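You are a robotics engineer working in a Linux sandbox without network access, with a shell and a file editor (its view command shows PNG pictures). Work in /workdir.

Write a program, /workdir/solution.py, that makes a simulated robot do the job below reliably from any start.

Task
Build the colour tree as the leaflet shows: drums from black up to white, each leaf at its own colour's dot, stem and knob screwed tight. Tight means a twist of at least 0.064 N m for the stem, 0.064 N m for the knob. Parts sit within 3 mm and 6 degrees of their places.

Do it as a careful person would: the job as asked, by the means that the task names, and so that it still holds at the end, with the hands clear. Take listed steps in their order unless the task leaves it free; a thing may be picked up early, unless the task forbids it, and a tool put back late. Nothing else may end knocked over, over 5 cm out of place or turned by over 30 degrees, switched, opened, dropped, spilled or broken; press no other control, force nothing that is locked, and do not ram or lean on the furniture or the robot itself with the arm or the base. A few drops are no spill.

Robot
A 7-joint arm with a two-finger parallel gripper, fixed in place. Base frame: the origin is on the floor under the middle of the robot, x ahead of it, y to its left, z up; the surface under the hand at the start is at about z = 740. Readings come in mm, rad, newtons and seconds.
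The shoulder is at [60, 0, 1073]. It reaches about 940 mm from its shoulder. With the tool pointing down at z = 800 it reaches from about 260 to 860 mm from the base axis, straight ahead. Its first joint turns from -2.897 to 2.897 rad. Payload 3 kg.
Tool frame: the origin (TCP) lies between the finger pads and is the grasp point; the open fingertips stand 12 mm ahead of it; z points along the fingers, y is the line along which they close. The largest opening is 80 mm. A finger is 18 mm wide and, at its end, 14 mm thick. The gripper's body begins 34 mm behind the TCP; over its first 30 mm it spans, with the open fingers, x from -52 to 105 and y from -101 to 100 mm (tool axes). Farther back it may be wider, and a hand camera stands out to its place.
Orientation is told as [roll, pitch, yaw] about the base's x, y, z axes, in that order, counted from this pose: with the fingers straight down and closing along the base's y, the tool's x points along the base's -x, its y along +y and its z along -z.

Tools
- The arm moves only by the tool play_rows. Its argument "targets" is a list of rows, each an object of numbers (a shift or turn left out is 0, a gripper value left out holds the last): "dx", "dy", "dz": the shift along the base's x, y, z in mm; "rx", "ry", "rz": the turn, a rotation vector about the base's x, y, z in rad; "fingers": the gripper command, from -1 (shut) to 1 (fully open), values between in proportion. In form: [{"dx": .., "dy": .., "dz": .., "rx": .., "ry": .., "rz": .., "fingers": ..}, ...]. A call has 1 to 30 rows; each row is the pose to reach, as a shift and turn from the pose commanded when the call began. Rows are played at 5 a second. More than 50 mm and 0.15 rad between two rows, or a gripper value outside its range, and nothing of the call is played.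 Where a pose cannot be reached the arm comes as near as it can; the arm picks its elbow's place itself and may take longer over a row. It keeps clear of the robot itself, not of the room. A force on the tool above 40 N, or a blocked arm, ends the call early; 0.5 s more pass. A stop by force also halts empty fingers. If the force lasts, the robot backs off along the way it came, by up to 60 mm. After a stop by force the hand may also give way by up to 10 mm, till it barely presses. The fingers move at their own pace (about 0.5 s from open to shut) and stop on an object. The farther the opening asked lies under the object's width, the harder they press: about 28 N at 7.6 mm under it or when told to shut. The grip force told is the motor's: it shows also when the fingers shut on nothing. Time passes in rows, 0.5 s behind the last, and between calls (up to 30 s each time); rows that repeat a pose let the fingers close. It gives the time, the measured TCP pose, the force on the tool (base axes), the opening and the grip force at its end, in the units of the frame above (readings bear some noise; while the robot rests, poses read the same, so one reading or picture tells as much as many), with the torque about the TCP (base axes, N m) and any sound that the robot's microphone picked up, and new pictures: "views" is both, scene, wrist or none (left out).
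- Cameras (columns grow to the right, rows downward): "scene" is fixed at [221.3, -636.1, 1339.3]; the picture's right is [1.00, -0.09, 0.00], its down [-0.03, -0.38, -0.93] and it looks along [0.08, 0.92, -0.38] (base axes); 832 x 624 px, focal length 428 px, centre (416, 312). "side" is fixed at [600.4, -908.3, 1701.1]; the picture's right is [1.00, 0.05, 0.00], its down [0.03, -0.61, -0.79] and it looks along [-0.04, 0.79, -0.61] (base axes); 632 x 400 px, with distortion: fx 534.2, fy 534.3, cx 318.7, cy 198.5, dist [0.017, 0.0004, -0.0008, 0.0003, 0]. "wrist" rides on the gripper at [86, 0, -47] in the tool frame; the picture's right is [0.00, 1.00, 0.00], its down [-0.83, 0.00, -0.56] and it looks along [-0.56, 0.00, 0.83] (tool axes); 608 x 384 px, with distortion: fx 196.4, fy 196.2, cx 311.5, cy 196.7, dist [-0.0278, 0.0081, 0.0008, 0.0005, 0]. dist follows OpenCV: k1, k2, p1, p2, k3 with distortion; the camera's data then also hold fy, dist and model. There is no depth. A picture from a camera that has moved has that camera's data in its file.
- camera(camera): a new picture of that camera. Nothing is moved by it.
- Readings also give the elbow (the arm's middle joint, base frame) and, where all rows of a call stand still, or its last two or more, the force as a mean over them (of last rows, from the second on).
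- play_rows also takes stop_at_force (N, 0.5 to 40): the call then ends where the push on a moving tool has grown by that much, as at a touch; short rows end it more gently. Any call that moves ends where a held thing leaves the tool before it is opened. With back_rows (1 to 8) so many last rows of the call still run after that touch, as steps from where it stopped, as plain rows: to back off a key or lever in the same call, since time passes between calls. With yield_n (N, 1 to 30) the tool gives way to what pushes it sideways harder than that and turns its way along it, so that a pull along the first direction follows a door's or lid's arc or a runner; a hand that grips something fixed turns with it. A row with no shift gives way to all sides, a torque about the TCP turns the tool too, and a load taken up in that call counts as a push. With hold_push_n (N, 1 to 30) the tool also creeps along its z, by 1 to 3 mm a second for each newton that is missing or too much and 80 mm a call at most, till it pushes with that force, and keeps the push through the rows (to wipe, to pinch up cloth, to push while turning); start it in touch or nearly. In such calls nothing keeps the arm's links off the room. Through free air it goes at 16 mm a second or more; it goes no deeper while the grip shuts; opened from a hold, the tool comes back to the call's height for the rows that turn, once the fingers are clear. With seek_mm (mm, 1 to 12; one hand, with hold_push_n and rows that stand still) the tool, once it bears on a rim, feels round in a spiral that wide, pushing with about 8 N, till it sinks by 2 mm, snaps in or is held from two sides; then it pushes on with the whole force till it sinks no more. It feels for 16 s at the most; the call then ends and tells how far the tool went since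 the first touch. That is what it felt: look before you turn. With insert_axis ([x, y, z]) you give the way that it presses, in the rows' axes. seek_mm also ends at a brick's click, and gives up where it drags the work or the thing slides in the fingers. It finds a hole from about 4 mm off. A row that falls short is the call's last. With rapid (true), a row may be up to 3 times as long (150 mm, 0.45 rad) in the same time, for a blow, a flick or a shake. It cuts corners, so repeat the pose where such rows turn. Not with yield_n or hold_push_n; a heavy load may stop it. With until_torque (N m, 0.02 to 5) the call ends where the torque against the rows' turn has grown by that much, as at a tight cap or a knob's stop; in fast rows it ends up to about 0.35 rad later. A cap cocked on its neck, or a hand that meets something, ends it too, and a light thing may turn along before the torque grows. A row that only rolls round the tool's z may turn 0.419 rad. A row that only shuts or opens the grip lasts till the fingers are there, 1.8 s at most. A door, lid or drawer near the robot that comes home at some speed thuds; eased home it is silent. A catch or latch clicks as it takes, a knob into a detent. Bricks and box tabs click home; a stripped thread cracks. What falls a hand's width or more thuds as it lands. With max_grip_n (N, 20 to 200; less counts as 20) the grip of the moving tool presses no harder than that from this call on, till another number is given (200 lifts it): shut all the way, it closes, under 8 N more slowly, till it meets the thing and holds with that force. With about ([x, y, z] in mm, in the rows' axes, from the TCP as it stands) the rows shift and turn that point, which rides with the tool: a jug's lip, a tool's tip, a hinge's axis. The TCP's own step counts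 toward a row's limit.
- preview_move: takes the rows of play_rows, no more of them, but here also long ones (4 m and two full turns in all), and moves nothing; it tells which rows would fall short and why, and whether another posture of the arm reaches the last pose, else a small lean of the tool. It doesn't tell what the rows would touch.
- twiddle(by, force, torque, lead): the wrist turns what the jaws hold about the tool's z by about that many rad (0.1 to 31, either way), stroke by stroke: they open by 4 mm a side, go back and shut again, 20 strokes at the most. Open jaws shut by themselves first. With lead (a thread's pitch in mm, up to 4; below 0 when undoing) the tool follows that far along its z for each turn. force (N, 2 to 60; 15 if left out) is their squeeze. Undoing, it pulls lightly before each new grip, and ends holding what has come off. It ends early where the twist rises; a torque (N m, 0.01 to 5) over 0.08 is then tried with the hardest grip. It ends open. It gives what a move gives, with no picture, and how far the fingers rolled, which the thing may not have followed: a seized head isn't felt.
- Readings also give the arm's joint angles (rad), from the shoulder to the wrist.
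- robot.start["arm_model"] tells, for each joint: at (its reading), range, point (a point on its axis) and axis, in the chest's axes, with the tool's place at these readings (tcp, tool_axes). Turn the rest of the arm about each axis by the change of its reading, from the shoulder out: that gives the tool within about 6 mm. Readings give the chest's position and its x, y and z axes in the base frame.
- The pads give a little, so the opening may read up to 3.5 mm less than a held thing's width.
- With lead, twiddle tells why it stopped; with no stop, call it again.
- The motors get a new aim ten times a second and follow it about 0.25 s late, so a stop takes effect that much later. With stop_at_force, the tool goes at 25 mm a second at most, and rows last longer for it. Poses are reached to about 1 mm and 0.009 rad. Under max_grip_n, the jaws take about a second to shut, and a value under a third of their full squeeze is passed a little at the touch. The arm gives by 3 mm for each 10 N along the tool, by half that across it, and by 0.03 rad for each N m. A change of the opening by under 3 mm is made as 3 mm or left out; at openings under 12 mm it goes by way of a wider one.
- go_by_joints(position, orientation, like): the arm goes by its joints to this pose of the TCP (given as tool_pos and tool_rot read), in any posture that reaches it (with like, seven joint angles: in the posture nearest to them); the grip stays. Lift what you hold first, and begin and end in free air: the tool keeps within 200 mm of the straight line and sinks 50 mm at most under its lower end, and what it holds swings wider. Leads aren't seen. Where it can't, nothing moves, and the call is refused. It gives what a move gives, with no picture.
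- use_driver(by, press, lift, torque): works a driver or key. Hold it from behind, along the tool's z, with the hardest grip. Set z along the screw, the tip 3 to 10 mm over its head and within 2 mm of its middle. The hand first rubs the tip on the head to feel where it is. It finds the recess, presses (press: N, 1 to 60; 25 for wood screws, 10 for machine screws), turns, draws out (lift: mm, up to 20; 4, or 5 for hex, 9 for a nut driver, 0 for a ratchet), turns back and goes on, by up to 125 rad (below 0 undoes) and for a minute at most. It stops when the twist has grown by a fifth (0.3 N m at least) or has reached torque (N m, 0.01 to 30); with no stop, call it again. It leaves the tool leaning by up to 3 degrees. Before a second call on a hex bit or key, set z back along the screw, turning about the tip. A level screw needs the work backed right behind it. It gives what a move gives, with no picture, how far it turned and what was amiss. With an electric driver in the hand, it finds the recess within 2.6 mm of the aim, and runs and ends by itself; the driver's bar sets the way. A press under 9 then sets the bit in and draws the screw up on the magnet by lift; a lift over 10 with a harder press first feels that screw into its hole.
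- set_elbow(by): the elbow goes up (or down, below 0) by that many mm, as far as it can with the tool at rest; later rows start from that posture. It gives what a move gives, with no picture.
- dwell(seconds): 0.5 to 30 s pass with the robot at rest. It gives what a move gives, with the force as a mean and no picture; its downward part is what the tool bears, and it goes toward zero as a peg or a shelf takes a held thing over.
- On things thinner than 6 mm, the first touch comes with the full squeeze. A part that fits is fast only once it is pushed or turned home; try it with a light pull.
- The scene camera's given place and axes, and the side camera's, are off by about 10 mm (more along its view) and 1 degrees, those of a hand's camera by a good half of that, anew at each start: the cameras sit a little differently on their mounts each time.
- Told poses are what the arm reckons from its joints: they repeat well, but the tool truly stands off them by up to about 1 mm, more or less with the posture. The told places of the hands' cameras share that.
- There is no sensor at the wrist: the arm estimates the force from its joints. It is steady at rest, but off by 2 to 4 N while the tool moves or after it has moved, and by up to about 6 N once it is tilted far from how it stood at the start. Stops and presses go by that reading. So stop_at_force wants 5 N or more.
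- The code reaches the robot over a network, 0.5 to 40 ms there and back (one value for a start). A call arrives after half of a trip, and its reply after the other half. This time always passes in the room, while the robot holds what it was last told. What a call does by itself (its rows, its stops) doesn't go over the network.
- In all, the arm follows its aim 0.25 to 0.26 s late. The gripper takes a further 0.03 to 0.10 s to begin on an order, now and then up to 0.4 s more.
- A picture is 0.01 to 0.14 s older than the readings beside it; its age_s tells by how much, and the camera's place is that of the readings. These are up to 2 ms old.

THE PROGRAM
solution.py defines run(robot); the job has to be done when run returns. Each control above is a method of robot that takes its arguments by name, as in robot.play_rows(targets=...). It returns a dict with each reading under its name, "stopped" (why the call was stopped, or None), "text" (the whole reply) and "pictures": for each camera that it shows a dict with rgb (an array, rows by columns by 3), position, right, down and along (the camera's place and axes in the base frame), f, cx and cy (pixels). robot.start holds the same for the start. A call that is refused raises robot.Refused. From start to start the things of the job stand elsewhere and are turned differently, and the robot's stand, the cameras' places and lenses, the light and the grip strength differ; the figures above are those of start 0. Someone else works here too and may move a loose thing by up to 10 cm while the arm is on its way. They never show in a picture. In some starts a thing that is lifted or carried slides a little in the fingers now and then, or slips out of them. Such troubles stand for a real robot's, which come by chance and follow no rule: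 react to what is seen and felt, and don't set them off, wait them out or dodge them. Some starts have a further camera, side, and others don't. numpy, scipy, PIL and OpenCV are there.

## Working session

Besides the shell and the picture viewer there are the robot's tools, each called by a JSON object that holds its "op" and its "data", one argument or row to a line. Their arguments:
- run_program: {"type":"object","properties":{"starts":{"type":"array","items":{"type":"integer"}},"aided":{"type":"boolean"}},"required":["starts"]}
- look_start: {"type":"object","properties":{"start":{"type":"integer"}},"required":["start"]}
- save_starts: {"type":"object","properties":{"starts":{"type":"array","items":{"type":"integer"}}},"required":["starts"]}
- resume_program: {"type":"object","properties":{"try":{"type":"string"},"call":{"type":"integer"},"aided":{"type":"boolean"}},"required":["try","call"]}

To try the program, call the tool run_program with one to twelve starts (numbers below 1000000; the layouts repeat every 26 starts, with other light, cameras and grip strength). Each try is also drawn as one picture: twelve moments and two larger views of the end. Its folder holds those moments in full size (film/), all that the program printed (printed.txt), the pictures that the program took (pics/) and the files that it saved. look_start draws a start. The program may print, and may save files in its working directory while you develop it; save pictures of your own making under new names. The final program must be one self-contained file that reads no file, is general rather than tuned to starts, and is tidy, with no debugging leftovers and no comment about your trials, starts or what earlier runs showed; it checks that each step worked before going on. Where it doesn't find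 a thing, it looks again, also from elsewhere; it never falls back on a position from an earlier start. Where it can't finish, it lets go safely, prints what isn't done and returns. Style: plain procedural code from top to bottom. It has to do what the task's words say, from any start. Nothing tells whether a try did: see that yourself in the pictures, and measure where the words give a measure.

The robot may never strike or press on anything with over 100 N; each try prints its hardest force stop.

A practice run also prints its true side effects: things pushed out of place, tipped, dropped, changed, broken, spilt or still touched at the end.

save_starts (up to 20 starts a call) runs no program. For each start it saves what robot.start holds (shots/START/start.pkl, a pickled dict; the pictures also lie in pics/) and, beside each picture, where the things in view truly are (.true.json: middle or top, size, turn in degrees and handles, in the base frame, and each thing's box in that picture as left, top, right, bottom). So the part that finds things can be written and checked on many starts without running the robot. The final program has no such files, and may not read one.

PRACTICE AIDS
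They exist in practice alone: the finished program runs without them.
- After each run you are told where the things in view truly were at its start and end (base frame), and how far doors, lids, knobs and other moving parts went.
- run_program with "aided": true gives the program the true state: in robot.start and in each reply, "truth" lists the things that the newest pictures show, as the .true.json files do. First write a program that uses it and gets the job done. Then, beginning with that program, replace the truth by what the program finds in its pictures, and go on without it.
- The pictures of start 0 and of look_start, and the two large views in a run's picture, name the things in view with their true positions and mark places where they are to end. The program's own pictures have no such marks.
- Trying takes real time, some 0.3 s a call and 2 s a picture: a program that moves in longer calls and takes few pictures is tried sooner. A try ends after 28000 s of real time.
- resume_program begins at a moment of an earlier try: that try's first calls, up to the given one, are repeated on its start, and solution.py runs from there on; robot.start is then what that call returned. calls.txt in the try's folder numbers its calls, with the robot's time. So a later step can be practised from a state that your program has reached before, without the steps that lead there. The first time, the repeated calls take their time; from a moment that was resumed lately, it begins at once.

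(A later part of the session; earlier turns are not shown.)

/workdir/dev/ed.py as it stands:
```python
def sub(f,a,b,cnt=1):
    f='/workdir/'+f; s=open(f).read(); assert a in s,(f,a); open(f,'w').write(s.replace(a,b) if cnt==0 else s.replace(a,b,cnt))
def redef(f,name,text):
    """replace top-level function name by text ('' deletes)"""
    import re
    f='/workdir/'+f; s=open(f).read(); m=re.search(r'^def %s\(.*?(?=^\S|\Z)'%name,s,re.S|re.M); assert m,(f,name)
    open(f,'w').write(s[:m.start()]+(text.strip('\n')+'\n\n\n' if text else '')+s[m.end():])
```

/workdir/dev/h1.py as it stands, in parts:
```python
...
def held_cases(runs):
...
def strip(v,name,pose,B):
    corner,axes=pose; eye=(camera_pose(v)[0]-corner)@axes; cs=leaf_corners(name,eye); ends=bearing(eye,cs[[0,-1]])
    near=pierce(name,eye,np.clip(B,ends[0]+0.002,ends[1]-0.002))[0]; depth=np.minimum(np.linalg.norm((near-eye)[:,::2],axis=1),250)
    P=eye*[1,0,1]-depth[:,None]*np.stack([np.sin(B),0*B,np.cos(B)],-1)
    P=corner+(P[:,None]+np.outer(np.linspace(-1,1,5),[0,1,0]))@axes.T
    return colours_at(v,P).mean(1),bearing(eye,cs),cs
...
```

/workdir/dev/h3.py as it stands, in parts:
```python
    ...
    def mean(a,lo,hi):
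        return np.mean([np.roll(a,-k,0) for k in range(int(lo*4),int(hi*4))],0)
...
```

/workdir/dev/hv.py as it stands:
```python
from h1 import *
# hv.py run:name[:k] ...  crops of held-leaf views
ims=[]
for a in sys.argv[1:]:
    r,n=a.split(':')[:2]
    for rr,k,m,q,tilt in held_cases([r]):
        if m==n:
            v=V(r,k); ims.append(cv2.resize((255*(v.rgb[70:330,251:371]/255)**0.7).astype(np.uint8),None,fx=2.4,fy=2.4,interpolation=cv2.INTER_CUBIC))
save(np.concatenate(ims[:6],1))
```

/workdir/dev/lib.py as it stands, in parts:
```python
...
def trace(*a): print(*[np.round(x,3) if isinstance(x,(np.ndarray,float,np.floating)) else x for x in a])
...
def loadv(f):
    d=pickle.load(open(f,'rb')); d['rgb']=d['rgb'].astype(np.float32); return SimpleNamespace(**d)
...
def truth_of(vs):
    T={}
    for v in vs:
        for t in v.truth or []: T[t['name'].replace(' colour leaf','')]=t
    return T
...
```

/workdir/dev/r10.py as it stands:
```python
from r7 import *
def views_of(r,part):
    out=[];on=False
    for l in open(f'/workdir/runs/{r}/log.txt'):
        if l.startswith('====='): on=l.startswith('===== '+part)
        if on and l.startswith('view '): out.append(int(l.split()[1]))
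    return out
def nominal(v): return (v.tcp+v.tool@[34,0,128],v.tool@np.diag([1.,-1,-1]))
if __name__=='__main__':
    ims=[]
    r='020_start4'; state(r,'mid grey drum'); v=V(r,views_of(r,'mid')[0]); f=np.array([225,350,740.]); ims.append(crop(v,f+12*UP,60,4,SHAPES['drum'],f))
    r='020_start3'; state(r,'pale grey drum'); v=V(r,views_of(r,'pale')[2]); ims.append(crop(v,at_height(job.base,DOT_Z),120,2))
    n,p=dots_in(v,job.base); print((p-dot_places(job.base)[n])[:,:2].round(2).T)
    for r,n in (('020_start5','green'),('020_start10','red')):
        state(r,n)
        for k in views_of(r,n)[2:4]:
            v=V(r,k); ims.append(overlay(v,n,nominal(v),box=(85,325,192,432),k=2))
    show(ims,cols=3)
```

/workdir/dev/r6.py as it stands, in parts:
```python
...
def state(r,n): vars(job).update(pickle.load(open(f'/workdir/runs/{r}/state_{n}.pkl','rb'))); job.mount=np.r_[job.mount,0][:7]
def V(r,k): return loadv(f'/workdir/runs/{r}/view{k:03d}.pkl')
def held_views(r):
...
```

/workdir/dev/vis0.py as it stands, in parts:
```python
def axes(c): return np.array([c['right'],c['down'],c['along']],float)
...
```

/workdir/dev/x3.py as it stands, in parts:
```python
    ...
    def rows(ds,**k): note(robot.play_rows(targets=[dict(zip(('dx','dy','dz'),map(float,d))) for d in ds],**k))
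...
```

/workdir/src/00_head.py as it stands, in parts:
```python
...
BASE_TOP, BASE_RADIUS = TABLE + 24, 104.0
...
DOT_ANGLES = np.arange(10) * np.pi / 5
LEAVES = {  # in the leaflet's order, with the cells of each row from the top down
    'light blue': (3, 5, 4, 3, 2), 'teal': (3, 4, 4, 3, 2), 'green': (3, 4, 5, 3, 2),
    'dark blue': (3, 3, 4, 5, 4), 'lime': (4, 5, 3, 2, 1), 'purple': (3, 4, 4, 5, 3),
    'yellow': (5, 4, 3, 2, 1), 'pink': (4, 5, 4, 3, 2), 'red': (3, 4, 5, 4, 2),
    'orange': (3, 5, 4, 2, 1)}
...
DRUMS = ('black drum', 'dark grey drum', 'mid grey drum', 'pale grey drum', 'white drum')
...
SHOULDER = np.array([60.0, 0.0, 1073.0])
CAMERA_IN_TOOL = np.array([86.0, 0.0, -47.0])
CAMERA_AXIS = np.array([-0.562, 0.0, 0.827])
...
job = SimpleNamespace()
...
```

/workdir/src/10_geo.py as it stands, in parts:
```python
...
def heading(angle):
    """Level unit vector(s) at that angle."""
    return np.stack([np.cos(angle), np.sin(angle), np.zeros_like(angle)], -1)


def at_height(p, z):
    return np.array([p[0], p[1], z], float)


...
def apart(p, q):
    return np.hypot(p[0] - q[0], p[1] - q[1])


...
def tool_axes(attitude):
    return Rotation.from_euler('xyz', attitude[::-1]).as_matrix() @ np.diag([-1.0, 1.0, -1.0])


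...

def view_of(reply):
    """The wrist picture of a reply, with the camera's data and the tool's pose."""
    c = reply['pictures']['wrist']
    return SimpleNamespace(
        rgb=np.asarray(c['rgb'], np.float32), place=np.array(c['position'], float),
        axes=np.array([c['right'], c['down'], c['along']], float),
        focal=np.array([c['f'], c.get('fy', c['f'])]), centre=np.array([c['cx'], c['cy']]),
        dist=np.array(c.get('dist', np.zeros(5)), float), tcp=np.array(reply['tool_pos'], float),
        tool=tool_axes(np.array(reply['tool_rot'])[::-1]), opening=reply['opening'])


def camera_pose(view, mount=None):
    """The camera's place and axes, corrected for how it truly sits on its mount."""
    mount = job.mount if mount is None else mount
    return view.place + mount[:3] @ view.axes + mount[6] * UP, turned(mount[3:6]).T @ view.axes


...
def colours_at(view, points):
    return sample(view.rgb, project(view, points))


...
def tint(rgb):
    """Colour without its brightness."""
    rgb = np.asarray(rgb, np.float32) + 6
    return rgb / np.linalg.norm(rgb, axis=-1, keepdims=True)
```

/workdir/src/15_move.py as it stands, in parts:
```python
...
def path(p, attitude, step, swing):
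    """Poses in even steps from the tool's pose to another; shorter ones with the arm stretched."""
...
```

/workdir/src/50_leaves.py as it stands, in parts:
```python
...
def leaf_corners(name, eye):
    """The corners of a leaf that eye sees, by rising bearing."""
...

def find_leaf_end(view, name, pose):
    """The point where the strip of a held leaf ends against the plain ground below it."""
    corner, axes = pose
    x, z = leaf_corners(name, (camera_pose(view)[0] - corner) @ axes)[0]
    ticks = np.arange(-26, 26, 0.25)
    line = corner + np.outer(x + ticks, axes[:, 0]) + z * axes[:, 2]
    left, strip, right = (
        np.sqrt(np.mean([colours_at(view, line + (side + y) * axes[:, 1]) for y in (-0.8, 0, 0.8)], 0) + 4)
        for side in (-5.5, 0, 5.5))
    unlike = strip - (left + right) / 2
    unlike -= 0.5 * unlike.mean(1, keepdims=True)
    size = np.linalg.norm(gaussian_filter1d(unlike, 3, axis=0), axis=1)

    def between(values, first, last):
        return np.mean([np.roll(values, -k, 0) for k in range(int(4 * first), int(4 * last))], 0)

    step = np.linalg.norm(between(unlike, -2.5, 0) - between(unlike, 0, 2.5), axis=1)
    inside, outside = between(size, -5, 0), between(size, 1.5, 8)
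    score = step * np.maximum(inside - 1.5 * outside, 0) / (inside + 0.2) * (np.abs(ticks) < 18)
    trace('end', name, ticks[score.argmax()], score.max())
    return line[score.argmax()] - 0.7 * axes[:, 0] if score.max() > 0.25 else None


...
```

View /workdir/v/a.png

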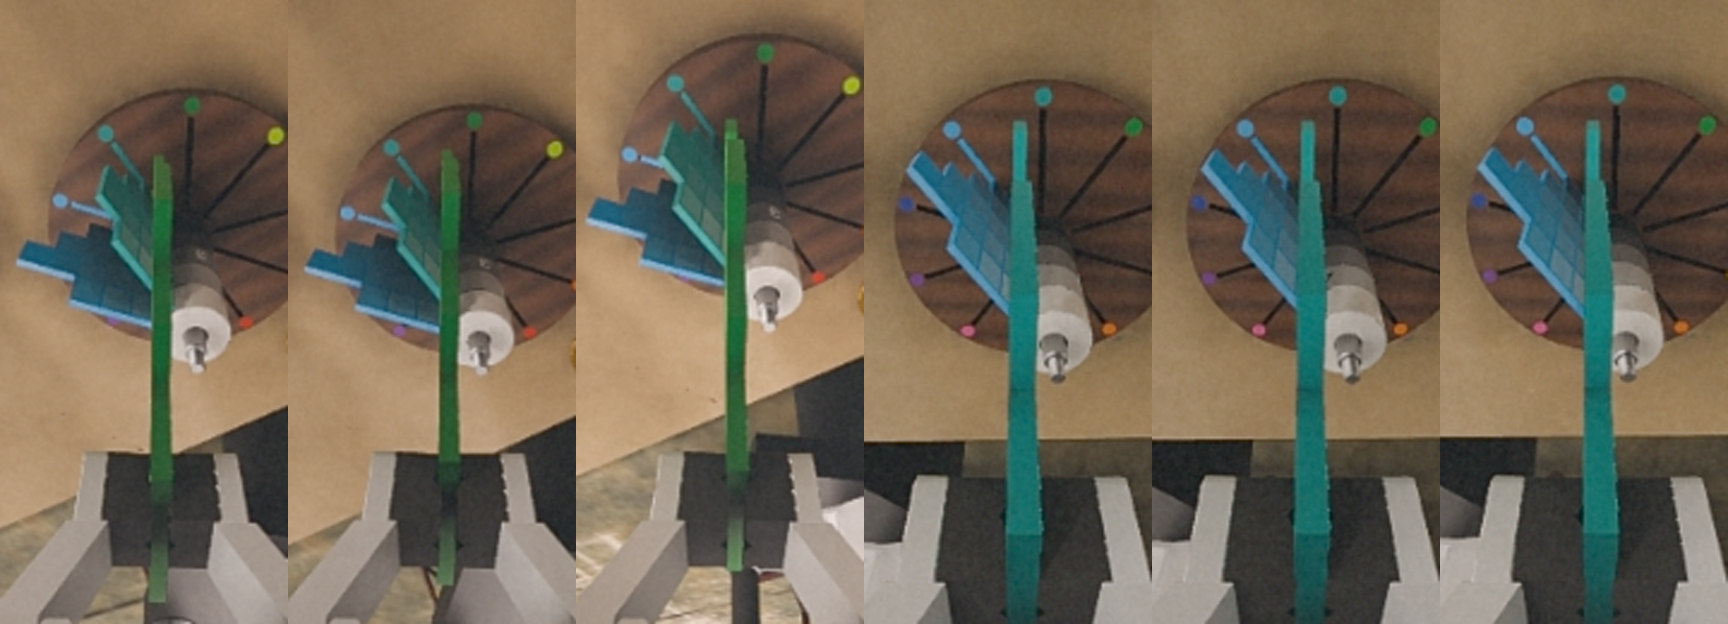

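```bash
cd /workdir && cat > dev/s2.py <<'E'
import sys,re,glob,numpy as np
for r in sorted(sum([glob.glob(f'/workdir/runs/{a}*') for a in sys.argv[1:]],[])):
    last=None; out=[]; out2=[]; seen=set(); dr=[]; cur=None
    for l in open(r+'/log.txt'):
        if l.startswith('true'): last=l
        if l.startswith('calibration'): cal=l.split('[')[1].split(']')[0].split()[3:]
        if l.startswith('in hand'):
            n=l[8:l.index('[')].strip(); a=np.array(re.findall(r'\[([^\]]*)\]',l)[0].split(),float); cur=None
            if 'drum' in n: dr.append(a[1])
            elif n not in ('stem','crown','knob') and n not in seen and n in last:
                seen.add(n); q=np.array(re.findall(r'\[([^\]]*)\]',last)[1].split(),float); out.append(f'{a[1]:.1f}'); cur=(n,q,a)
        if l.startswith('end ') and cur: out2.append(f'{cur[0][:3]}{float(l.split()[-2])-0.7+cur[2][0]-34:.1f}({cur[1][0]-34:.1f})')
    print(r[-7:],'mount',cal[:3],'drum %.1f'%np.median(dr),'|',' '.join(out)); print('      ',' '.join(out2))
E
python3 dev/s2.py 023
```

```text
_start1 mount ['-2.331', '-0.578', '-9.04'] drum 1.1 | -1.3 -0.8 -0.2
       lig1.2(-0.4) tea1.3(0.7) gre-0.6(-1.3)
start13 mount ['0.922', '-2.233', '-2.835'] drum 0.5 | 0.4 2.5 1.7 0.1 3.0 -0.5 0.8 -0.3 -0.2 1.1
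       lig-1.4(-0.2) tea-1.9(-1.0) gre-1.0(-0.7) dar-0.8(0.2) lim-0.5(-0.5) pur-0.6(0.0) yel0.1(-0.8) pin2.2(0.5) red-0.4(-0.5) ora0.4(-0.4)
start14 mount ['-2.047', '6.823', '17.639'] drum -1.0 | 4.0 2.7
       lig1.0(1.6) tea1.2(1.3)
start15 mount ['2.106', '5.495', '-9.838'] drum 0.7 | -1.2 -0.4 -0.9 2.1 -1.4 0.3 -0.7 0.9 -0.1
       lig2.6(1.1) tea3.1(1.3) gre0.6(0.6) dar3.6(1.3) lim-0.3(1.0) pur1.6(1.1) yel-0.2(1.5) pin2.2(2.7) red-0.6(0.6)
start16 mount ['-2.577', '-6.009', '-13.43'] drum 1.7 | -1.2 -0.8 -0.2 -2.0 0.7 -1.0 1.6 0.1 1.1 3.0
       lig-1.3(-1.6) tea-1.2(0.0) gre-3.0(-0.5) dar-0.6(-1.7) lim-2.4(-1.2) pur1.0(-1.1) yel-2.2(-1.6) pin0.2(-2.5) red0.0(-2.3) ora-1.1(-1.4)
start17 mount ['-1.488', '-3.585', '0.192'] drum 1.6 | -1.6 -2.1 -1.1 -1.0 -0.5 -0.2 0.2 0.8 0.9 1.1
       lig1.0(0.2) tea0.4(0.6) gre0.4(2.0) dar1.6(1.2) lim-0.5(1.2) pur1.0(0.7) yel1.8(2.1) pin2.2(0.6) red0.6(-0.1) ora-0.4(0.3)
start18 mount ['-3.507', '-0.266', '1.021'] drum -0.1 | 0.2 2.5 1.0 -1.1 0.9 -0.4 0.3 -1.1 -0.9 -0.1
       lig-2.1(-0.7) tea-0.6(0.7) gre-1.0(-0.3) dar-2.9(-0.9) lim-0.5(-0.7) pur-1.4(0.0) yel0.1(-0.9) pin0.0(-0.3) red0.6(0.3) ora1.1(0.3)
start20 mount ['-0.712', '-3.13', '7.743'] drum 1.0 | -1.0 -0.3 0.4 -0.4 1.1 -0.1 1.4 -1.6 0.3 1.9
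       lig-1.6(-0.1) tea-1.8(-0.1) gre-2.2(-0.1) dar-1.2(0.4) lim-1.4(-0.2) pur-0.9(-0.1) yel-0.7(0.5) pin0.6(0.3) red1.3(1.0) ora0.4(0.7)
start22 mount ['-7.384', '-1.866', '12.207'] drum 0.7 | -2.1 1.2 -0.8 -1.0 -2.4 0.5 -0.9 -1.0 0.7 -1.9
       lig1.5(0.9) tea2.1(1.9) gre1.6(2.1) dar3.7(3.1) lim2.8(3.4) pur1.2(0.8) yel0.2(1.7) pin0.3(1.2) red-0.1(2.0) ora-0.0(1.7)
start23 mount ['-0.753', '5.527', '-6.032'] drum 0.6 | 0.3 0.3 -1.5 1.5 -0.9 0.8 -0.7 0.9 0.3 -0.1
       lig2.4(1.6) tea2.2(1.2) gre0.5(0.9) dar1.0(0.7) lim1.6(1.9) pur1.3(1.1) yel0.4(1.7) pin1.6(1.5) red-0.0(0.9) ora0.1(1.4)
start24 mount ['0.705', '7.036', '-9.131'] drum -1.3 | 2.3 2.5 2.3 0.7 0.2 1.4 -1.0 -0.7 -1.1 -0.7
       lig1.0(1.9) tea1.8(2.1) gre1.3(1.2) dar-0.4(1.7) lim-1.7(1.0) pur0.6(3.2) yel2.9(2.1) pin1.3(3.1) red-0.4(1.4) ora1.0(1.3)
_start6 mount ['-6.057', '6.705', '-6.587'] drum 1.0 | 0.1 1.2 0.3 -2.5 3.4 -1.7 0.8 -1.1 -1.8 0.1
       lig1.1(1.6) tea-0.8(0.4) gre-1.2(-0.6) dar-0.9(0.3) lim-2.7(0.5) pur-0.9(-0.2) yel2.2(0.1) pin-0.4(-0.1) red0.1(0.1) ora1.3(0.2)
```

```bash
cd /workdir && cat > dev/s3.py <<'E'
import sys,re,glob,numpy as np
np.set_printoptions(suppress=True,precision=1,linewidth=200)
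A=[]
for r in sorted(sum([glob.glob(f'/workdir/runs/{a}*') for a in sys.argv[1:]],[])):
    last=None; out=[]; seen=set(); ok={}
    for l in open(r+'/log.txt'):
        if l.startswith('true'): last=l
        if l.startswith('in hand'):
            n=l[8:l.index('[')].strip(); a=np.array(re.findall(r'\[([^\]]*)\]',l)[0].split(),float)
            if 'drum' not in n and n not in ('stem','crown','knob') and n not in seen and n in last:
                seen.add(n); q=np.array(re.findall(r'\[([^\]]*)\]',last)[1].split(),float); out.append((a[1],q[1],int(last.split('tilt')[1].split()[0])))
    if len(out)>2:
        o=np.array(out); print(r[-7:],'vis',o[:,0],'\n        true',o[:,1],o[:,2]); A.append(o-o.mean(0))
A=np.concatenate(A); print(A.std(0),np.corrcoef(A[:,0],A[:,1])[0,1].round(2))
E
python3 dev/s3.py 023; python3 dev/s3.py 022 021 020
```

```text
_start1 vis [-1.3 -0.8 -0.2] 
        true [ 0.  -0.1 -0.2] [0. 0. 1.]
start13 vis [ 0.4  2.5  1.7  0.1  3.  -0.5  0.8 -0.3 -0.2  1.1] 
        true [ 0.5  0.7  0.9 -0.1  0.9 -0.3  0.  -0.5 -0.6  0.5] [0. 0. 0. 0. 1. 0. 0. 0. 0. 0.]
start15 vis [-1.2 -0.4 -0.9  2.1 -1.4  0.3 -0.7  0.9 -0.1] 
        true [ 0.   0.6 -0.   0.1  0.2 -0.5  0.2 -1.1 -0.3] [1. 0. 0. 0. 0. 0. 0. 0. 0.]
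start16 vis [-1.2 -0.8 -0.2 -2.   0.7 -1.   1.6  0.1  1.1  3. ] 
        true [ 1.2  0.4 -0.3  0.8 -0.6 -0.  -0.9 -0.3 -0.3  0.2] [0. 0. 0. 0. 0. 0. 0. 0. 0. 0.]
start17 vis [-1.6 -2.1 -1.1 -1.  -0.5 -0.2  0.2  0.8  0.9  1.1] 
        true [-0.4 -0.6 -0.5 -0.3 -0.4  0.3 -0.2 -0.2 -0.  -0.2] [0. 1. 0. 0. 0. 0. 0. 0. 0. 0.]
start18 vis [ 0.2  2.5  1.  -1.1  0.9 -0.4  0.3 -1.1 -0.9 -0.1] 
        true [ 0.1  0.9 -0.1  0.   0.   0.2 -0.2 -0.   0.1  0.3] [0. 1. 0. 0. 0. 0. 0. 0. 0. 0.]
start20 vis [-1.  -0.3  0.4 -0.4  1.1 -0.1  1.4 -1.6  0.3  1.9] 
        true [ 0.3  0.3  0.5  0.2  0.1  0.5  0.  -0.7 -0.6  0.9] [0. 0. 0. 0. 0. 0. 0. 1. 0. 0.]
start22 vis [-2.1  1.2 -0.8 -1.  -2.4  0.5 -0.9 -1.   0.7 -1.9] 
        true [-0.5  0.1  0.1 -0.4 -0.6  0.1 -0.4 -0.7 -0.2 -1.1] [1. 1. 0. 1. 1. 0. 0. 1. 0. 1.]
start23 vis [ 0.3  0.3 -1.5  1.5 -0.9  0.8 -0.7  0.9  0.3 -0.1] 
        true [ 0.3  0.3 -0.1 -0.1  0.   0.1 -0.4 -0.2 -0.1 -0.1] [0. 0. 1. 1. 0. 0. 1. 0. 0. 0.]
start24 vis [ 2.3  2.5  2.3  0.7  0.2  1.4 -1.  -0.7 -1.1 -0.7] 
        true [ 0.1  0.7 -0.2 -0.3 -0.4  0.8  0.6  1.1  1.   0.3] [1. 0. 1. 0. 0. 1. 0. 0. 0. 0.]
_start6 vis [ 0.1  1.2  0.3 -2.5  3.4 -1.7  0.8 -1.1 -1.8  0.1] 
        true [ 0.  -0.3 -0.7 -0.9 -0.6 -0.2 -0.8 -0.1 -1.  -0.2] [0. 0. 0. 1. 0. 1. 0. 0. 1. 0.]
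[1.2 0.4 0.4] 0.12
start10 vis [ 0.   0.4 -0.3 -0.8 -1.  -1.2  0.7 -0.5  0. ] 
        true [-0.1  0.2  0.1  0.2  0.5  0.1  0.3  0.4  0.5] [0. 0. 0. 1. 0. 1. 1. 1. 0.]
_start5 vis [ 0.3  0.9 -0.3] 
        true [ 0.1 -0.3 -0.4] [0. 0. 0.]
start11 vis [ 0.   0.4  0.9 -0.4  1.5 -1.1  0.4] 
        true [ 0.  -0.1 -0.7  0.5 -0.1  0.5  0.1] [0. 0. 0. 0. 0. 0. 0.]
start12 vis [-0.7 -0.6 -0.6] 
        true [0.1 0.3 0.1] [0. 0. 0.]
_start7 vis [ 1.1  2.3  0.3 -1.4 -0.6] 
        true [ 0.2  0.3 -0.5 -0.6 -0.6] [0. 1. 0. 5. 0.]
_start9 vis [ 0.3  0.7  0.1 -0.8  1.5  0.6 -0.5 -0.9  0.2] 
        true [ 0.5  0.3  0.2 -0.1  0.7  0.4  0.2 -0.1  0.3] [0. 0. 0. 0. 1. 1. 0. 0. 1.]
_start1 vis [-1.5 -1.6 -0.7 -1.5] 
        true [ 0.1  0.3  0.  -0.5] [0. 0. 0. 5.]
start11 vis [-0.1  0.5  0.7 -0.5  0.7 -1.3  0.5 -0.7 -0.1  0.1] 
        true [-0.5 -0.5 -0.2 -0.2 -0.9  0.3  0.   0.4  0.5  0.7] [0. 1. 0. 0. 0. 0. 0. 0. 0. 0.]
start12 vis [-0.9 -0.7  0.2 -1.2  0.3 -1.1  0.9  0.1  0.3  0.9] 
        true [-0.1 -0.2 -0.3  0.  -0.2  0.  -0.8  0.   0.   0.1] [0. 0. 0. 0. 1. 0. 0. 0. 0. 0.]
_start8 vis [-0.7  0.5  1.4 -0.7  2.  -1.2  2.1 -0.3  0.1  1.5] 
        true [-0.6 -0.2  0.3 -0.4 -0.3 -0.4 -0.1 -0.1  0.3  0.5] [0. 2. 0. 0. 1. 0. 0. 0. 0. 0.]
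[0.8 0.3 0.8] 0.11
```

```bash
cd /workdir && cat > dev/s4.py <<'E'
from lib import *
import re
A=[];B=[]
for r in sorted(sum([glob.glob(f'/workdir/runs/{a}*') for a in sys.argv[1:]],[])):
    last=None; seen=set(); rows=[]; lrows=[]
    for l in open(r+'/log.txt'):
        if l.startswith('view '): k=int(l.split()[1])
        if l.startswith('true'): last=l
        if l.startswith('base ['): base=np.array(re.findall(r'\[([^\]]*)\]',l)[0].split(),float)
        if l.startswith('in hand') and last:
            n=l[8:l.index('[')].strip()
            if n in last and n not in seen and ('drum' in n or n in LEAVES):
                seen.add(n); v=loadv(f'{r}/view{k:03d}.pkl'); T=truth_of([v]); 
                br=[np.array(x.split(),float) for x in re.findall(r'\[([^\]]*)\]',l)]
                placed=[np.array(T[d]['centre'][:2]) for d in DRUMS if d in T and d!=n and apart(T[d]['centre'],base)<5]
                if len(placed)<1: continue
                eb=np.r_[np.mean(placed,0)-base[:2],0]@v.tool
                q=(np.array(T[n]['centre'])-v.tcp)@v.tool
                if 'drum' in n: rows.append(np.r_[(q-eb)[:2]-br[1][:2],(q-eb)[:2]-br[0][:2]])
                else: lrows.append([(q-eb)[1],(q-eb)[1]-br[0][1],q[0]+68-T[n]['size'][0]/2-eb[0]-34])
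    if rows: print(r[-7:],np.mean(rows,0).round(1),np.mean(lrows,0).round(1) if lrows else ''); A+=rows; B+=lrows
A=np.array(A);B=np.array(B); print('drums nominal x y, visual x y: mean',A.mean(0),'sd',A.std(0)); print('leaves nominal y, visual y, nominal x',B.mean(0),B.std(0))
E
cd dev && python3 s4.py 023
```

```text
_start1 [-0.   1.1  0.9 -0.1] [-0.9 -0.2 -0.9]
start13 [ 0.8  0.2  2.  -0.3] [ 0.2 -0.6 -0.5]
start14 [ 0.  -0.3  1.9  1. ] [ 1.  -2.3  2.3]
start15 [ 0.5  0.5  1.3 -0.3] [-0.2 -0.   1.5]
start16 [ 0.7  1.6  1.7 -0. ] [-0.  -0.1 -1.5]
start17 [ 1.3  1.1  3.  -0.5] [-0.2  0.1  0.8]
start18 [ 0.3 -0.6  1.4 -0.5] [ 0.4  0.2 -0.1]
start20 [ 0.3  0.9  1.7 -0.2] [ 0.1 -0.1  0.2]
start22 [-0.9  0.2  0.7 -0.4] [-0.3  0.4  1.9]
start23 [0.1 1.1 1.3 0.5] [0.2 0.1 1.1]
start24 [ 0.2 -1.7  1.8 -0.4] [ 0.5 -0.1  2.2]
_start6 [ 0.7  0.2  1.8 -0.8] [-0.3 -0.2  0.3]
drums nominal x y, visual x y: mean [ 0.334  0.348  1.624 -0.162] sd [0.936 0.916 0.769 0.588]
leaves nominal y, visual y, nominal x [ 0.039 -0.06   0.574] [1.054 0.73  1.499]
```

```bash
cd /workdir/dev && cat > s5.py <<'E'
from h1 import *
for r in ('023_start6','023_start14'):
  for rr,k,n,q,tilt in held_cases([r]):
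    v=V(r,k); job.mount=v.mount
    print(n.ljust(11),((v.place-v.tcp)@v.tool).round(1),(v.axes@v.tool)[2].round(4),(v.axes@v.tool)[0].round(4),'eye',((camera_pose(v)[0]-v.tcp)@v.tool).round(1),q)
E
python3 s5.py; python3 hv.py "023_start6:lime" "023_start6:dark blue" 023_start14:"light blue" 023_start16:orange 023_start13:lime
```

```text
light blue  [ 84.7   0.3 -47. ] [-0.562 -0.001  0.827] [-0.     1.     0.001] eye [ 82.9  -5.7 -56.4] [ 35.6   0.  133.1]
teal        [ 85.2   0.9 -46.9] [-0.562  0.001  0.827] [ 0.001  1.    -0.001] eye [ 83.4  -5.2 -56.3] [ 34.4  -0.3 127.7]
green       [ 85.9   0.6 -46.9] [-0.562 -0.001  0.827] [-0.     1.     0.001] eye [ 84.1  -5.4 -56.3] [ 33.4  -0.7 127.4]
dark blue   [ 84.9  -0.4 -46.9] [-0.562 -0.     0.827] [0.001 1.    0.001] eye [ 83.   -6.5 -56.3] [ 34.3  -0.9 127.8]
lime        [ 86.2   1.1 -46.9] [-0.562  0.001  0.827] [ 0.001  1.    -0.001] eye [ 84.3  -5.  -56.3] [ 34.5  -0.6 128.5]
lime        [ 86.4   0.9 -47. ] [-0.564  0.001  0.826] [-0.     1.    -0.001] eye [ 84.6  -5.2 -56.4] [ 33.9   0.2 128.5]
purple      [ 85.5  -0.7 -46.8] [-0.563  0.001  0.827] [ 0.001  1.    -0.001] eye [ 83.7  -6.8 -56.2] [ 33.8  -0.2 127.5]
yellow      [ 86.6   0.4 -47. ] [-0.562  0.001  0.827] [ 0.     1.    -0.001] eye [ 84.7  -5.7 -56.4] [ 34.1  -0.8 133. ]
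yellow      [ 86.8   0.6 -46.9] [-0.563 -0.     0.826] [-0.  1.  0.] eye [ 84.9  -5.4 -56.3] [ 31.3  -0.2 139.2]
pink        [ 85.8  -1.2 -46.7] [-0.562  0.002  0.827] [ 0.001  1.    -0.001] eye [ 83.9  -7.2 -56.1] [ 33.9  -0.1 128.5]
red         [ 86.4  -0.8 -46.7] [-0.563  0.001  0.827] [ 0.001  1.    -0.001] eye [ 84.6  -6.9 -56.1] [ 34.1  -1.  128.3]
orange      [ 86.5  -0.  -46.9] [-0.563 -0.001  0.827] [-0.     1.     0.001] eye [ 84.7  -6.1 -56.3] [ 34.2  -0.2 128.4]
light blue  [ 86.    0.9 -46.9] [-0.562 -0.     0.827] [-0.001  1.    -0.001] eye [ 70.4  -1.1 -36.6] [ 35.6   0.5 127.8]
teal        [ 86.7   0.6 -47. ] [-0.561  0.001  0.828] [-0.     1.    -0.001] eye [ 71.2  -1.4 -36.6] [ 35.3   0.2 127.3]
teal        [ 86.9   0.4 -46.9] [-0.562  0.     0.828] [-0.  1. -0.] eye [ 71.3  -1.6 -36.6] [ 35.4   0.4 127.5]
teal        [ 86.7   0.5 -46.8] [-0.562  0.     0.827] [-0.001  1.    -0.001] eye [ 71.1  -1.6 -36.5] [ 35.8   0.2 128.1]
teal        [ 86.5   0.5 -47. ] [-0.561 -0.     0.828] [-0.001  1.    -0.   ] eye [ 70.9  -1.6 -36.6] [ 36.   -0.6 128. ]
teal        [ 86.6   0.5 -47. ] [-0.562 -0.001  0.827] [-0.001  1.     0.   ] eye [ 71.1  -1.6 -36.7] [ 36.2   0.2 128. ]
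```

View /workdir/v/a.png

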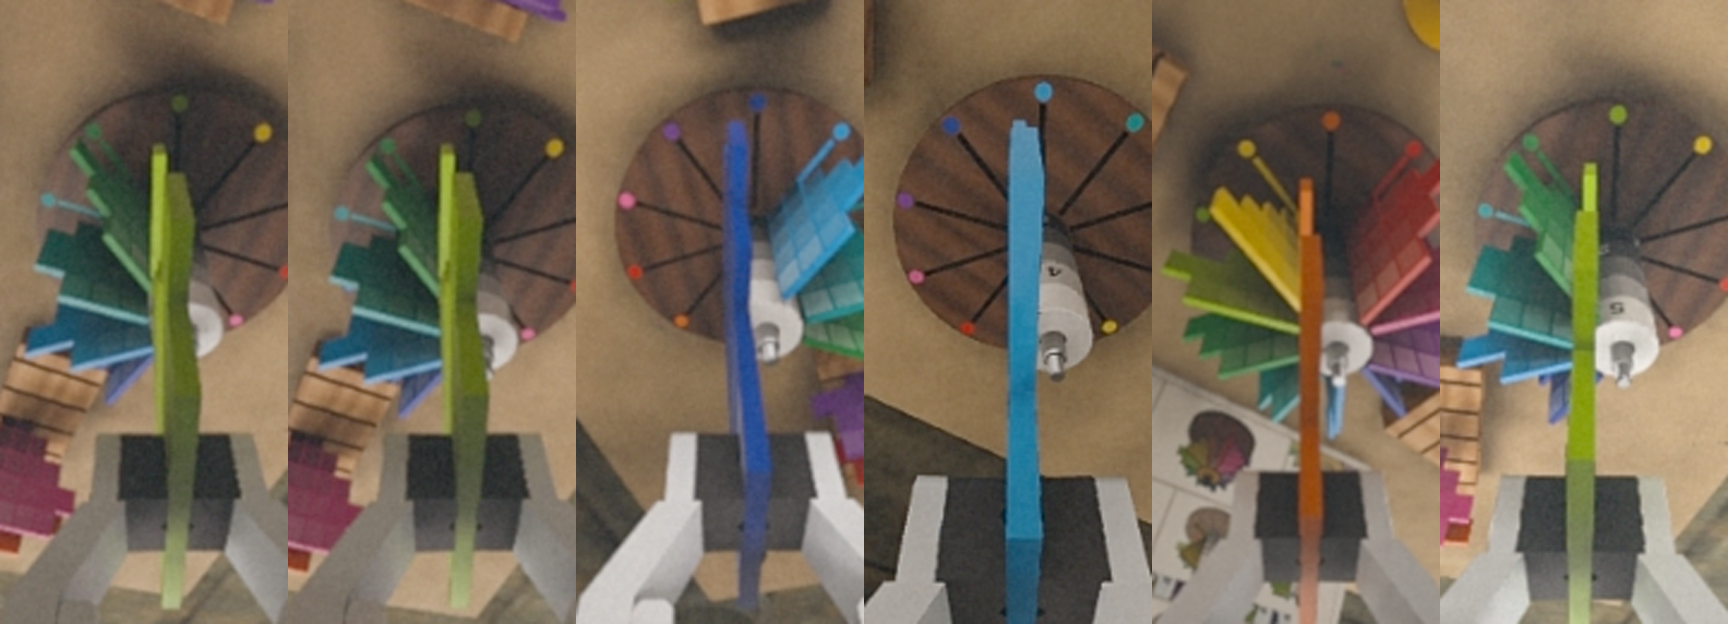

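```bash
cd /workdir/dev && cat > s6.py <<'E'
from lib import *
for r in sorted(glob.glob('/workdir/runs/023*')):
    vs=[loadv(f) for f in sorted(glob.glob(r+'/view*.pkl'))]
    # place = tcp + tool@c + d
    A=np.concatenate([np.c_[v.tool,np.eye(3)] for v in vs]); b=np.concatenate([v.place-v.tcp for v in vs])
    x=np.linalg.lstsq(A,b,rcond=None)[0]; res=(A@x-b).reshape(-1,3)
    R=np.array([Rotation.from_matrix(v.axes@v.tool@(vs[0].axes@vs[0].tool).T).as_rotvec() for v in vs])
    print(r[-7:],x.round(2),res.std(0).round(2),(R.std(0)*1000).round(2),vs[-1].mount[6].round(2))
E
python3 s6.py
```

```text
_start1 [ 85.8   -0.02 -47.42  -1.08   0.23  -0.6 ] [0.17 0.19 0.19] [0.77 0.65 0.56] 0.51
start13 [ 85.77  -0.03 -47.17  -0.15  -1.06  -0.31] [0.14 0.17 0.17] [0.77 0.75 0.74] 0.35
start14 [ 85.83  -0.02 -47.64   0.99   0.1   -0.77] [0.13 0.16 0.16] [0.9  0.81 0.59] 0.45
start15 [ 85.82  -0.02 -47.24   0.37   1.38  -0.6 ] [0.16 0.17 0.18] [0.73 0.74 0.61] 0.84
start16 [ 85.74  -0.03 -47.34  -1.33   0.21  -0.62] [0.15 0.16 0.14] [1.17 1.   0.88] 0.95
start17 [ 85.79  -0.03 -47.66  -0.83   0.91  -0.86] [0.18 0.17 0.17] [0.63 0.63 0.55] 1.24
start18 [ 85.83   0.   -47.74  -0.01  -0.97  -0.89] [0.16 0.15 0.16] [0.73 0.66 0.63] 0.87
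start20 [ 85.74   0.01 -47.15  -0.88  -0.44  -0.25] [0.16 0.17 0.16] [0.63 0.63 0.61] 0.74
start22 [ 85.72   0.04 -46.9   -0.38   1.07  -0.08] [0.16 0.16 0.15] [0.83 1.01 0.71] 0.64
start23 [ 85.77   0.02 -47.59   0.44   0.76  -0.68] [0.16 0.16 0.18] [0.65 0.69 0.56] 0.94
start24 [ 85.78  -0.   -47.41   1.12  -0.53  -0.66] [0.14 0.17 0.16] [0.78 0.68 0.68] 0.34
_start6 [ 85.79   0.03 -47.08   0.07  -0.95  -0.16] [0.15 0.15 0.15] [0.67 0.71 0.69] 0.2
```

```bash
cd /workdir/dev && cat > s7.py <<'E'
from lib import *
import re
A=[];B=[]
for r in sorted(sum([glob.glob(f'/workdir/runs/{a}*') for a in sys.argv[1:]],[])):
    vs=[loadv(f) for f in sorted(glob.glob(r+'/view*.pkl'))]
    d=np.mean([v.place-v.tcp-v.tool@[85.8,0,-46.8] for v in vs],0)
    last=None; seen=set(); rows=[]; lrows=[]
    for l in open(r+'/log.txt'):
        if l.startswith('view '): k=int(l.split()[1])
        if l.startswith('true'): last=l
        if l.startswith('base ['): base=np.array(re.findall(r'\[([^\]]*)\]',l)[0].split(),float)
        if l.startswith('in hand') and last:
            n=l[8:l.index('[')].strip()
            if n in last and n not in seen and ('drum' in n or n in LEAVES):
                seen.add(n); v=vs[k-1]; pv=vs[k-2]; T=truth_of([v]); 
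                br=[np.array(x.split(),float) for x in re.findall(r'\[([^\]]*)\]',l)]
                placed=[np.array(T[e]['centre'][:2]) for e in DRUMS if e in T and e!=n and apart(T[e]['centre'],base)<5]
                if len(placed)<1: continue
                eb=np.r_[np.mean(placed,0)-base[:2]+d[:2],0]@v.tool
                q=(np.array(T[n]['centre'])-v.tcp)@v.tool
                dp=(d@pv.tool)*[1,0,0]; dv=d@v.tool
                if 'drum' in n: rows.append(np.r_[(q-eb)[:2]-(br[1]-dp)[:2],(q-eb)[:2]-(br[0]-dv)[:2]])
                else: lrows.append([(q-eb)[1],(q-eb)[1]-(br[0]-dv)[1],q[0]+68-T[n]['size'][0]/2-eb[0]-34+dp[0]])
    if rows: print(r[-7:],np.mean(rows,0).round(1),np.mean(lrows,0).round(1) if lrows else ''); A+=rows; B+=lrows
A=np.array(A);B=np.array(B); print('drums nominal x y, visual x y: mean',A.mean(0),'sd',A.std(0)); print('leaves nominal y, visual y, nominal x',B.mean(0),B.std(0))
E
python3 s7.py 023
```

```text
_start1 [-0.3  0.   0.9 -0.1] [-0.2 -0.2  0.1]
start13 [ 0.6  0.2  2.  -0.3] [ 0.2 -0.6  0.4]
start14 [0.4 0.5 1.9 1. ] [ 0.2 -2.3  1. ]
start15 [ 0.5  0.1  1.3 -0.3] [-0.2 -0.   0.4]
start16 [ 0.4  0.4  1.7 -0. ] [-0.  -0.1 -0.8]
start17 [ 1.1 -0.1  3.  -0.5] [-0.2  0.1  0.6]
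start18 [ 0.4 -0.   1.4 -0.5] [0.4 0.2 0.5]
start20 [ 0.2  0.5  1.7 -0.2] [ 0.1 -0.1  1.1]
start22 [-1.  -0.6  0.7 -0.4] [-0.3  0.4  1.2]
start23 [0.2 1.1 1.3 0.5] [0.2 0.1 0.2]
start24 [ 0.4 -0.5  1.8 -0.4] [ 0.5 -0.1  1.6]
_start6 [ 0.7  0.6  1.8 -0.8] [-0.3 -0.2  0.9]
drums nominal x y, visual x y: mean [ 0.313  0.179  1.624 -0.161] sd [0.851 0.525 0.77  0.588]
leaves nominal y, visual y, nominal x [ 0.045 -0.06   0.615] [0.626 0.73  0.947]
```

```bash
cd /workdir && cat > /tmp/e.py <<'E'
import sys; sys.path.insert(0,'/workdir/dev')
from ed import *
redef('src/10_geo.py','view_of','''
def view_of(reply):
    """The wrist picture of a reply, with the camera's data and the tool's pose."""
    c = reply['pictures']['wrist']
    tcp, tool = np.array(reply['tool_pos'], float), tool_axes(np.array(reply['tool_rot'])[::-1])
    return SimpleNamespace(
        rgb=np.asarray(c['rgb'], np.float32), place=tcp + tool @ CAMERA_IN_TOOL,
        axes=np.array([c['right'], c['down'], c['along']], float),
        focal=np.array([c['f'], c.get('fy', c['f'])]), centre=np.array([c['cx'], c['cy']]),
        dist=np.array(c.get('dist', np.zeros(5)), float), tcp=tcp, tool=tool, opening=reply['opening'])
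''')
sub('src/00_head.py','[86.0, 0.0, -47.0]','[85.8, 0.0, -46.8]')
redef('src/50_leaves.py','find_leaf_end','''
def find_leaf_end(view, name, pose):
    """The point where the strip of a held leaf ends against the bare base below it, or None."""
    corner, axes = pose
    x, z = leaf_corners(name, (camera_pose(view)[0] - corner) @ axes)[0]
    ticks = np.arange(-40, 20, 0.25)
    line = corner + np.outer(x + ticks, axes[:, 0]) + z * axes[:, 2]
    strip = np.mean([colours_at(view, line + y * axes[:, 1]) for y in (-0.8, 0, 0.8)], 0)
    bare = at_height(job.base, BASE_TOP) + 85 * heading(job.base[2] + DOT_ANGLES + np.pi / 10)
    own = np.median(tint(strip[ticks < -18]), 0)
    wood = tint(colours_at(view, bare[np.argsort(np.linalg.norm(bare - corner, axis=1))[:2]])).mean(0)
    share = np.clip((tint(strip) - wood) @ (own - wood) / np.sum((own - wood) ** 2), 0, 1)
    rough = ticks[np.cumsum(share - 0.5).argmax()]
    slope = np.linalg.norm(gaussian_filter1d(np.sqrt(strip), 3, axis=0, order=1), axis=1)
    end = np.argmax(slope * np.exp(-((ticks - rough + 0.7) / 2.5) ** 2))
    trace('end', name, rough, ticks[end], np.linalg.norm(own - wood))
    return line[end] if abs(rough) < 18 and np.linalg.norm(own - wood) > 0.1 else None
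''')
E
python3 /tmp/e.py; cd dev; cat > h4.py <<'E'
from h1 import *
log=[]
lib.trace=lambda *a:log.append(a)
res=[];rows=[]
for r in sorted(os.listdir('/workdir/runs')):
  if r[:3] not in sys.argv[1:]: continue
  out=[]
  for rr,k,n,q,tilt in held_cases([r]):
    v=V(r,k); d=v.place-(v.tcp+v.tool@CAMERA_IN_TOOL); v.place=v.place-d; job.mount=v.mount; job.base=v.base-np.r_[d[:2],0]
    pose=(v.tcp+v.tool@[34,0,q[2]],v.tool@np.diag([1.,-1,-1])); p=find_leaf_end(v,n,pose); _,_,rough,e,c=log[-1]
    out.append(f'{n[:3]}{rough:.1f}/{e:.1f}({q[0]-34:.1f})'+('' if p is not None else 'X')); res.append((list(LEAVES).index(n),rough,e,c))
  print(r[-7:],' '.join(out))
res=np.array(res); ok=np.abs(res[:,2])<5
print(res[ok].mean(0),res[ok].std(0),res[:,3].min())
for i,n in enumerate(LEAVES): m=ok&(res[:,0]==i); print(n,res[m,1:].mean(0).round(2),res[m,1:].std(0).round(2))
E
python3 h4.py 023
```

```text
_start1 lig1.0/0.5(-0.4) tea1.2/1.2(0.7) gre-2.2/-1.0(-1.3) gre-1.0/0.2(-0.2) gre9.8/8.2(6.1)
start13 lig0.5/0.2(-0.2) tea-0.8/-0.5(-1.0) gre-1.2/-0.2(-0.7) dar0.5/0.8(0.2) lim-1.2/-0.8(-0.5) pur-0.2/0.0(0.0) yel0.8/-0.2(-0.8) pin1.5/0.8(0.5) red-1.2/-1.0(-0.5) ora0.5/0.2(-0.4)
start14 lig1.5/1.5(1.6) tea1.2/1.5(1.3) tea1.0/1.2(1.4) tea1.2/1.2(1.8) tea1.8/1.8(2.0) tea1.8/1.8(2.2)
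start15 lig1.5/1.2(1.1) lig1.8/1.5(1.2) tea2.0/2.0(1.3) gre-1.2/-1.0(0.6) dar0.0/0.8(1.3) lim0.5/1.0(1.0) pur0.0/0.8(1.1) yel2.2/1.2(1.5) pin4.0/3.2(2.7) red1.0/1.0(0.6)
start16 lig-0.5/-0.8(-1.6) tea0.0/0.0(0.0) gre-1.2/-1.0(-0.5) gre-2.5/-2.2(-1.3) dar-1.2/-1.0(-1.7) lim0.2/-0.2(-1.2) pur-0.2/0.0(-1.1) yel0.8/-0.2(-1.6) pin0.5/-0.2(-2.5) red-0.8/-0.5(-2.3) ora-0.5/-1.0(-1.4)
start17 lig1.2/0.8(0.2) tea-0.2/0.0(0.6) gre-2.8/-1.5(2.0) dar1.0/1.0(1.2) lim1.0/1.0(1.2) pur0.0/0.2(0.7) yel4.0/3.5(2.1)X pin1.2/0.8(0.6) red1.0/1.0(-0.1) ora-18.8/-19.5(0.3)X
start18 lig0.0/-0.5(-0.7) tea0.0/0.2(0.7) gre-2.0/-0.8(-0.3) dar-1.5/-1.5(-0.9) lim0.8/0.0(-0.7) pur-0.8/-0.8(0.0) yel1.0/0.0(-0.9) pin1.0/0.5(-0.3) red-0.5/0.0(0.3) ora1.8/1.0(0.3)
start20 lig0.0/-0.2(-0.1) tea-0.5/-0.5(-0.1) gre-2.2/-0.8(-0.1) dar-0.2/-0.2(0.4) lim-1.2/-0.8(-0.2) pur-1.2/-1.0(-0.1) yel0.8/0.0(0.5) pin1.0/0.5(0.3) red0.2/0.5(1.0) ora1.0/0.2(0.7)
start22 lig0.5/0.8(0.9) lig1.0/1.0(1.1) tea1.5/1.8(1.9) tea1.8/2.0(2.3) tea1.8/1.8(1.9) gre2.5/3.0(2.1) dar2.2/2.2(3.1) lim4.5/4.0(3.4) pur0.5/0.5(0.8) yel3.2/2.0(1.7) pin0.2/0.2(1.2) red2.5/2.0(2.0) ora2.0/1.5(1.7)
start23 lig2.0/2.0(1.6) tea1.2/1.2(1.2) gre0.5/1.0(0.9) dar0.2/0.5(0.7) lim1.2/1.8(1.9) pur0.8/1.0(1.1) yel2.2/1.5(1.7) pin2.5/2.5(1.5) red1.2/1.2(0.9) ora2.0/1.8(1.4)
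start24 lig1.8/1.8(1.9) tea1.2/2.0(2.1) tea0.8/1.2(1.5) tea1.5/1.5(2.3) gre0.0/0.5(1.2) dar0.2/0.5(1.7) lim0.8/1.0(1.0) pur1.2/2.0(3.2) yel1.8/-1.0(2.1) pin3.2/2.8(3.1) red0.8/0.5(1.4) ora2.2/1.5(1.3)
_start6 lig1.8/1.5(1.6) tea0.2/0.2(0.4) gre-1.5/-0.8(-0.6) dar0.2/0.2(0.3) lim0.5/0.5(0.5) lim0.2/0.2(-0.1) pur-0.5/-0.2(-0.2) yel2.0/1.2(0.1) yel-0.5/-1.5(-2.7) pin1.0/0.2(-0.1) red0.0/-0.2(0.1) ora1.8/1.2(0.2)
[3.915 0.645 0.605 0.489] [2.878 1.339 1.13  0.168] 0.08701426535844803
light blue [1.   0.8  0.66] [0.76 0.83 0.04]
teal [0.94 1.09 0.63] [0.82 0.82 0.03]
green [-1.15 -0.35  0.55] [1.39 1.27 0.07]
dark blue [0.15 0.32 0.69] [1.01 1.   0.09]
lime [0.66 0.7  0.36] [1.44 1.28 0.06]
purple [-0.05  0.25  0.34] [0.7  0.83 0.04]
yellow [1.66 0.59 0.24] [1.22 1.39 0.08]
pink [1.62 1.12 0.27] [1.16 1.16 0.04]
red [0.42 0.45 0.49] [1.05 0.86 0.06]
orange [1.34 0.81 0.44] [0.88 0.86 0.05]
```

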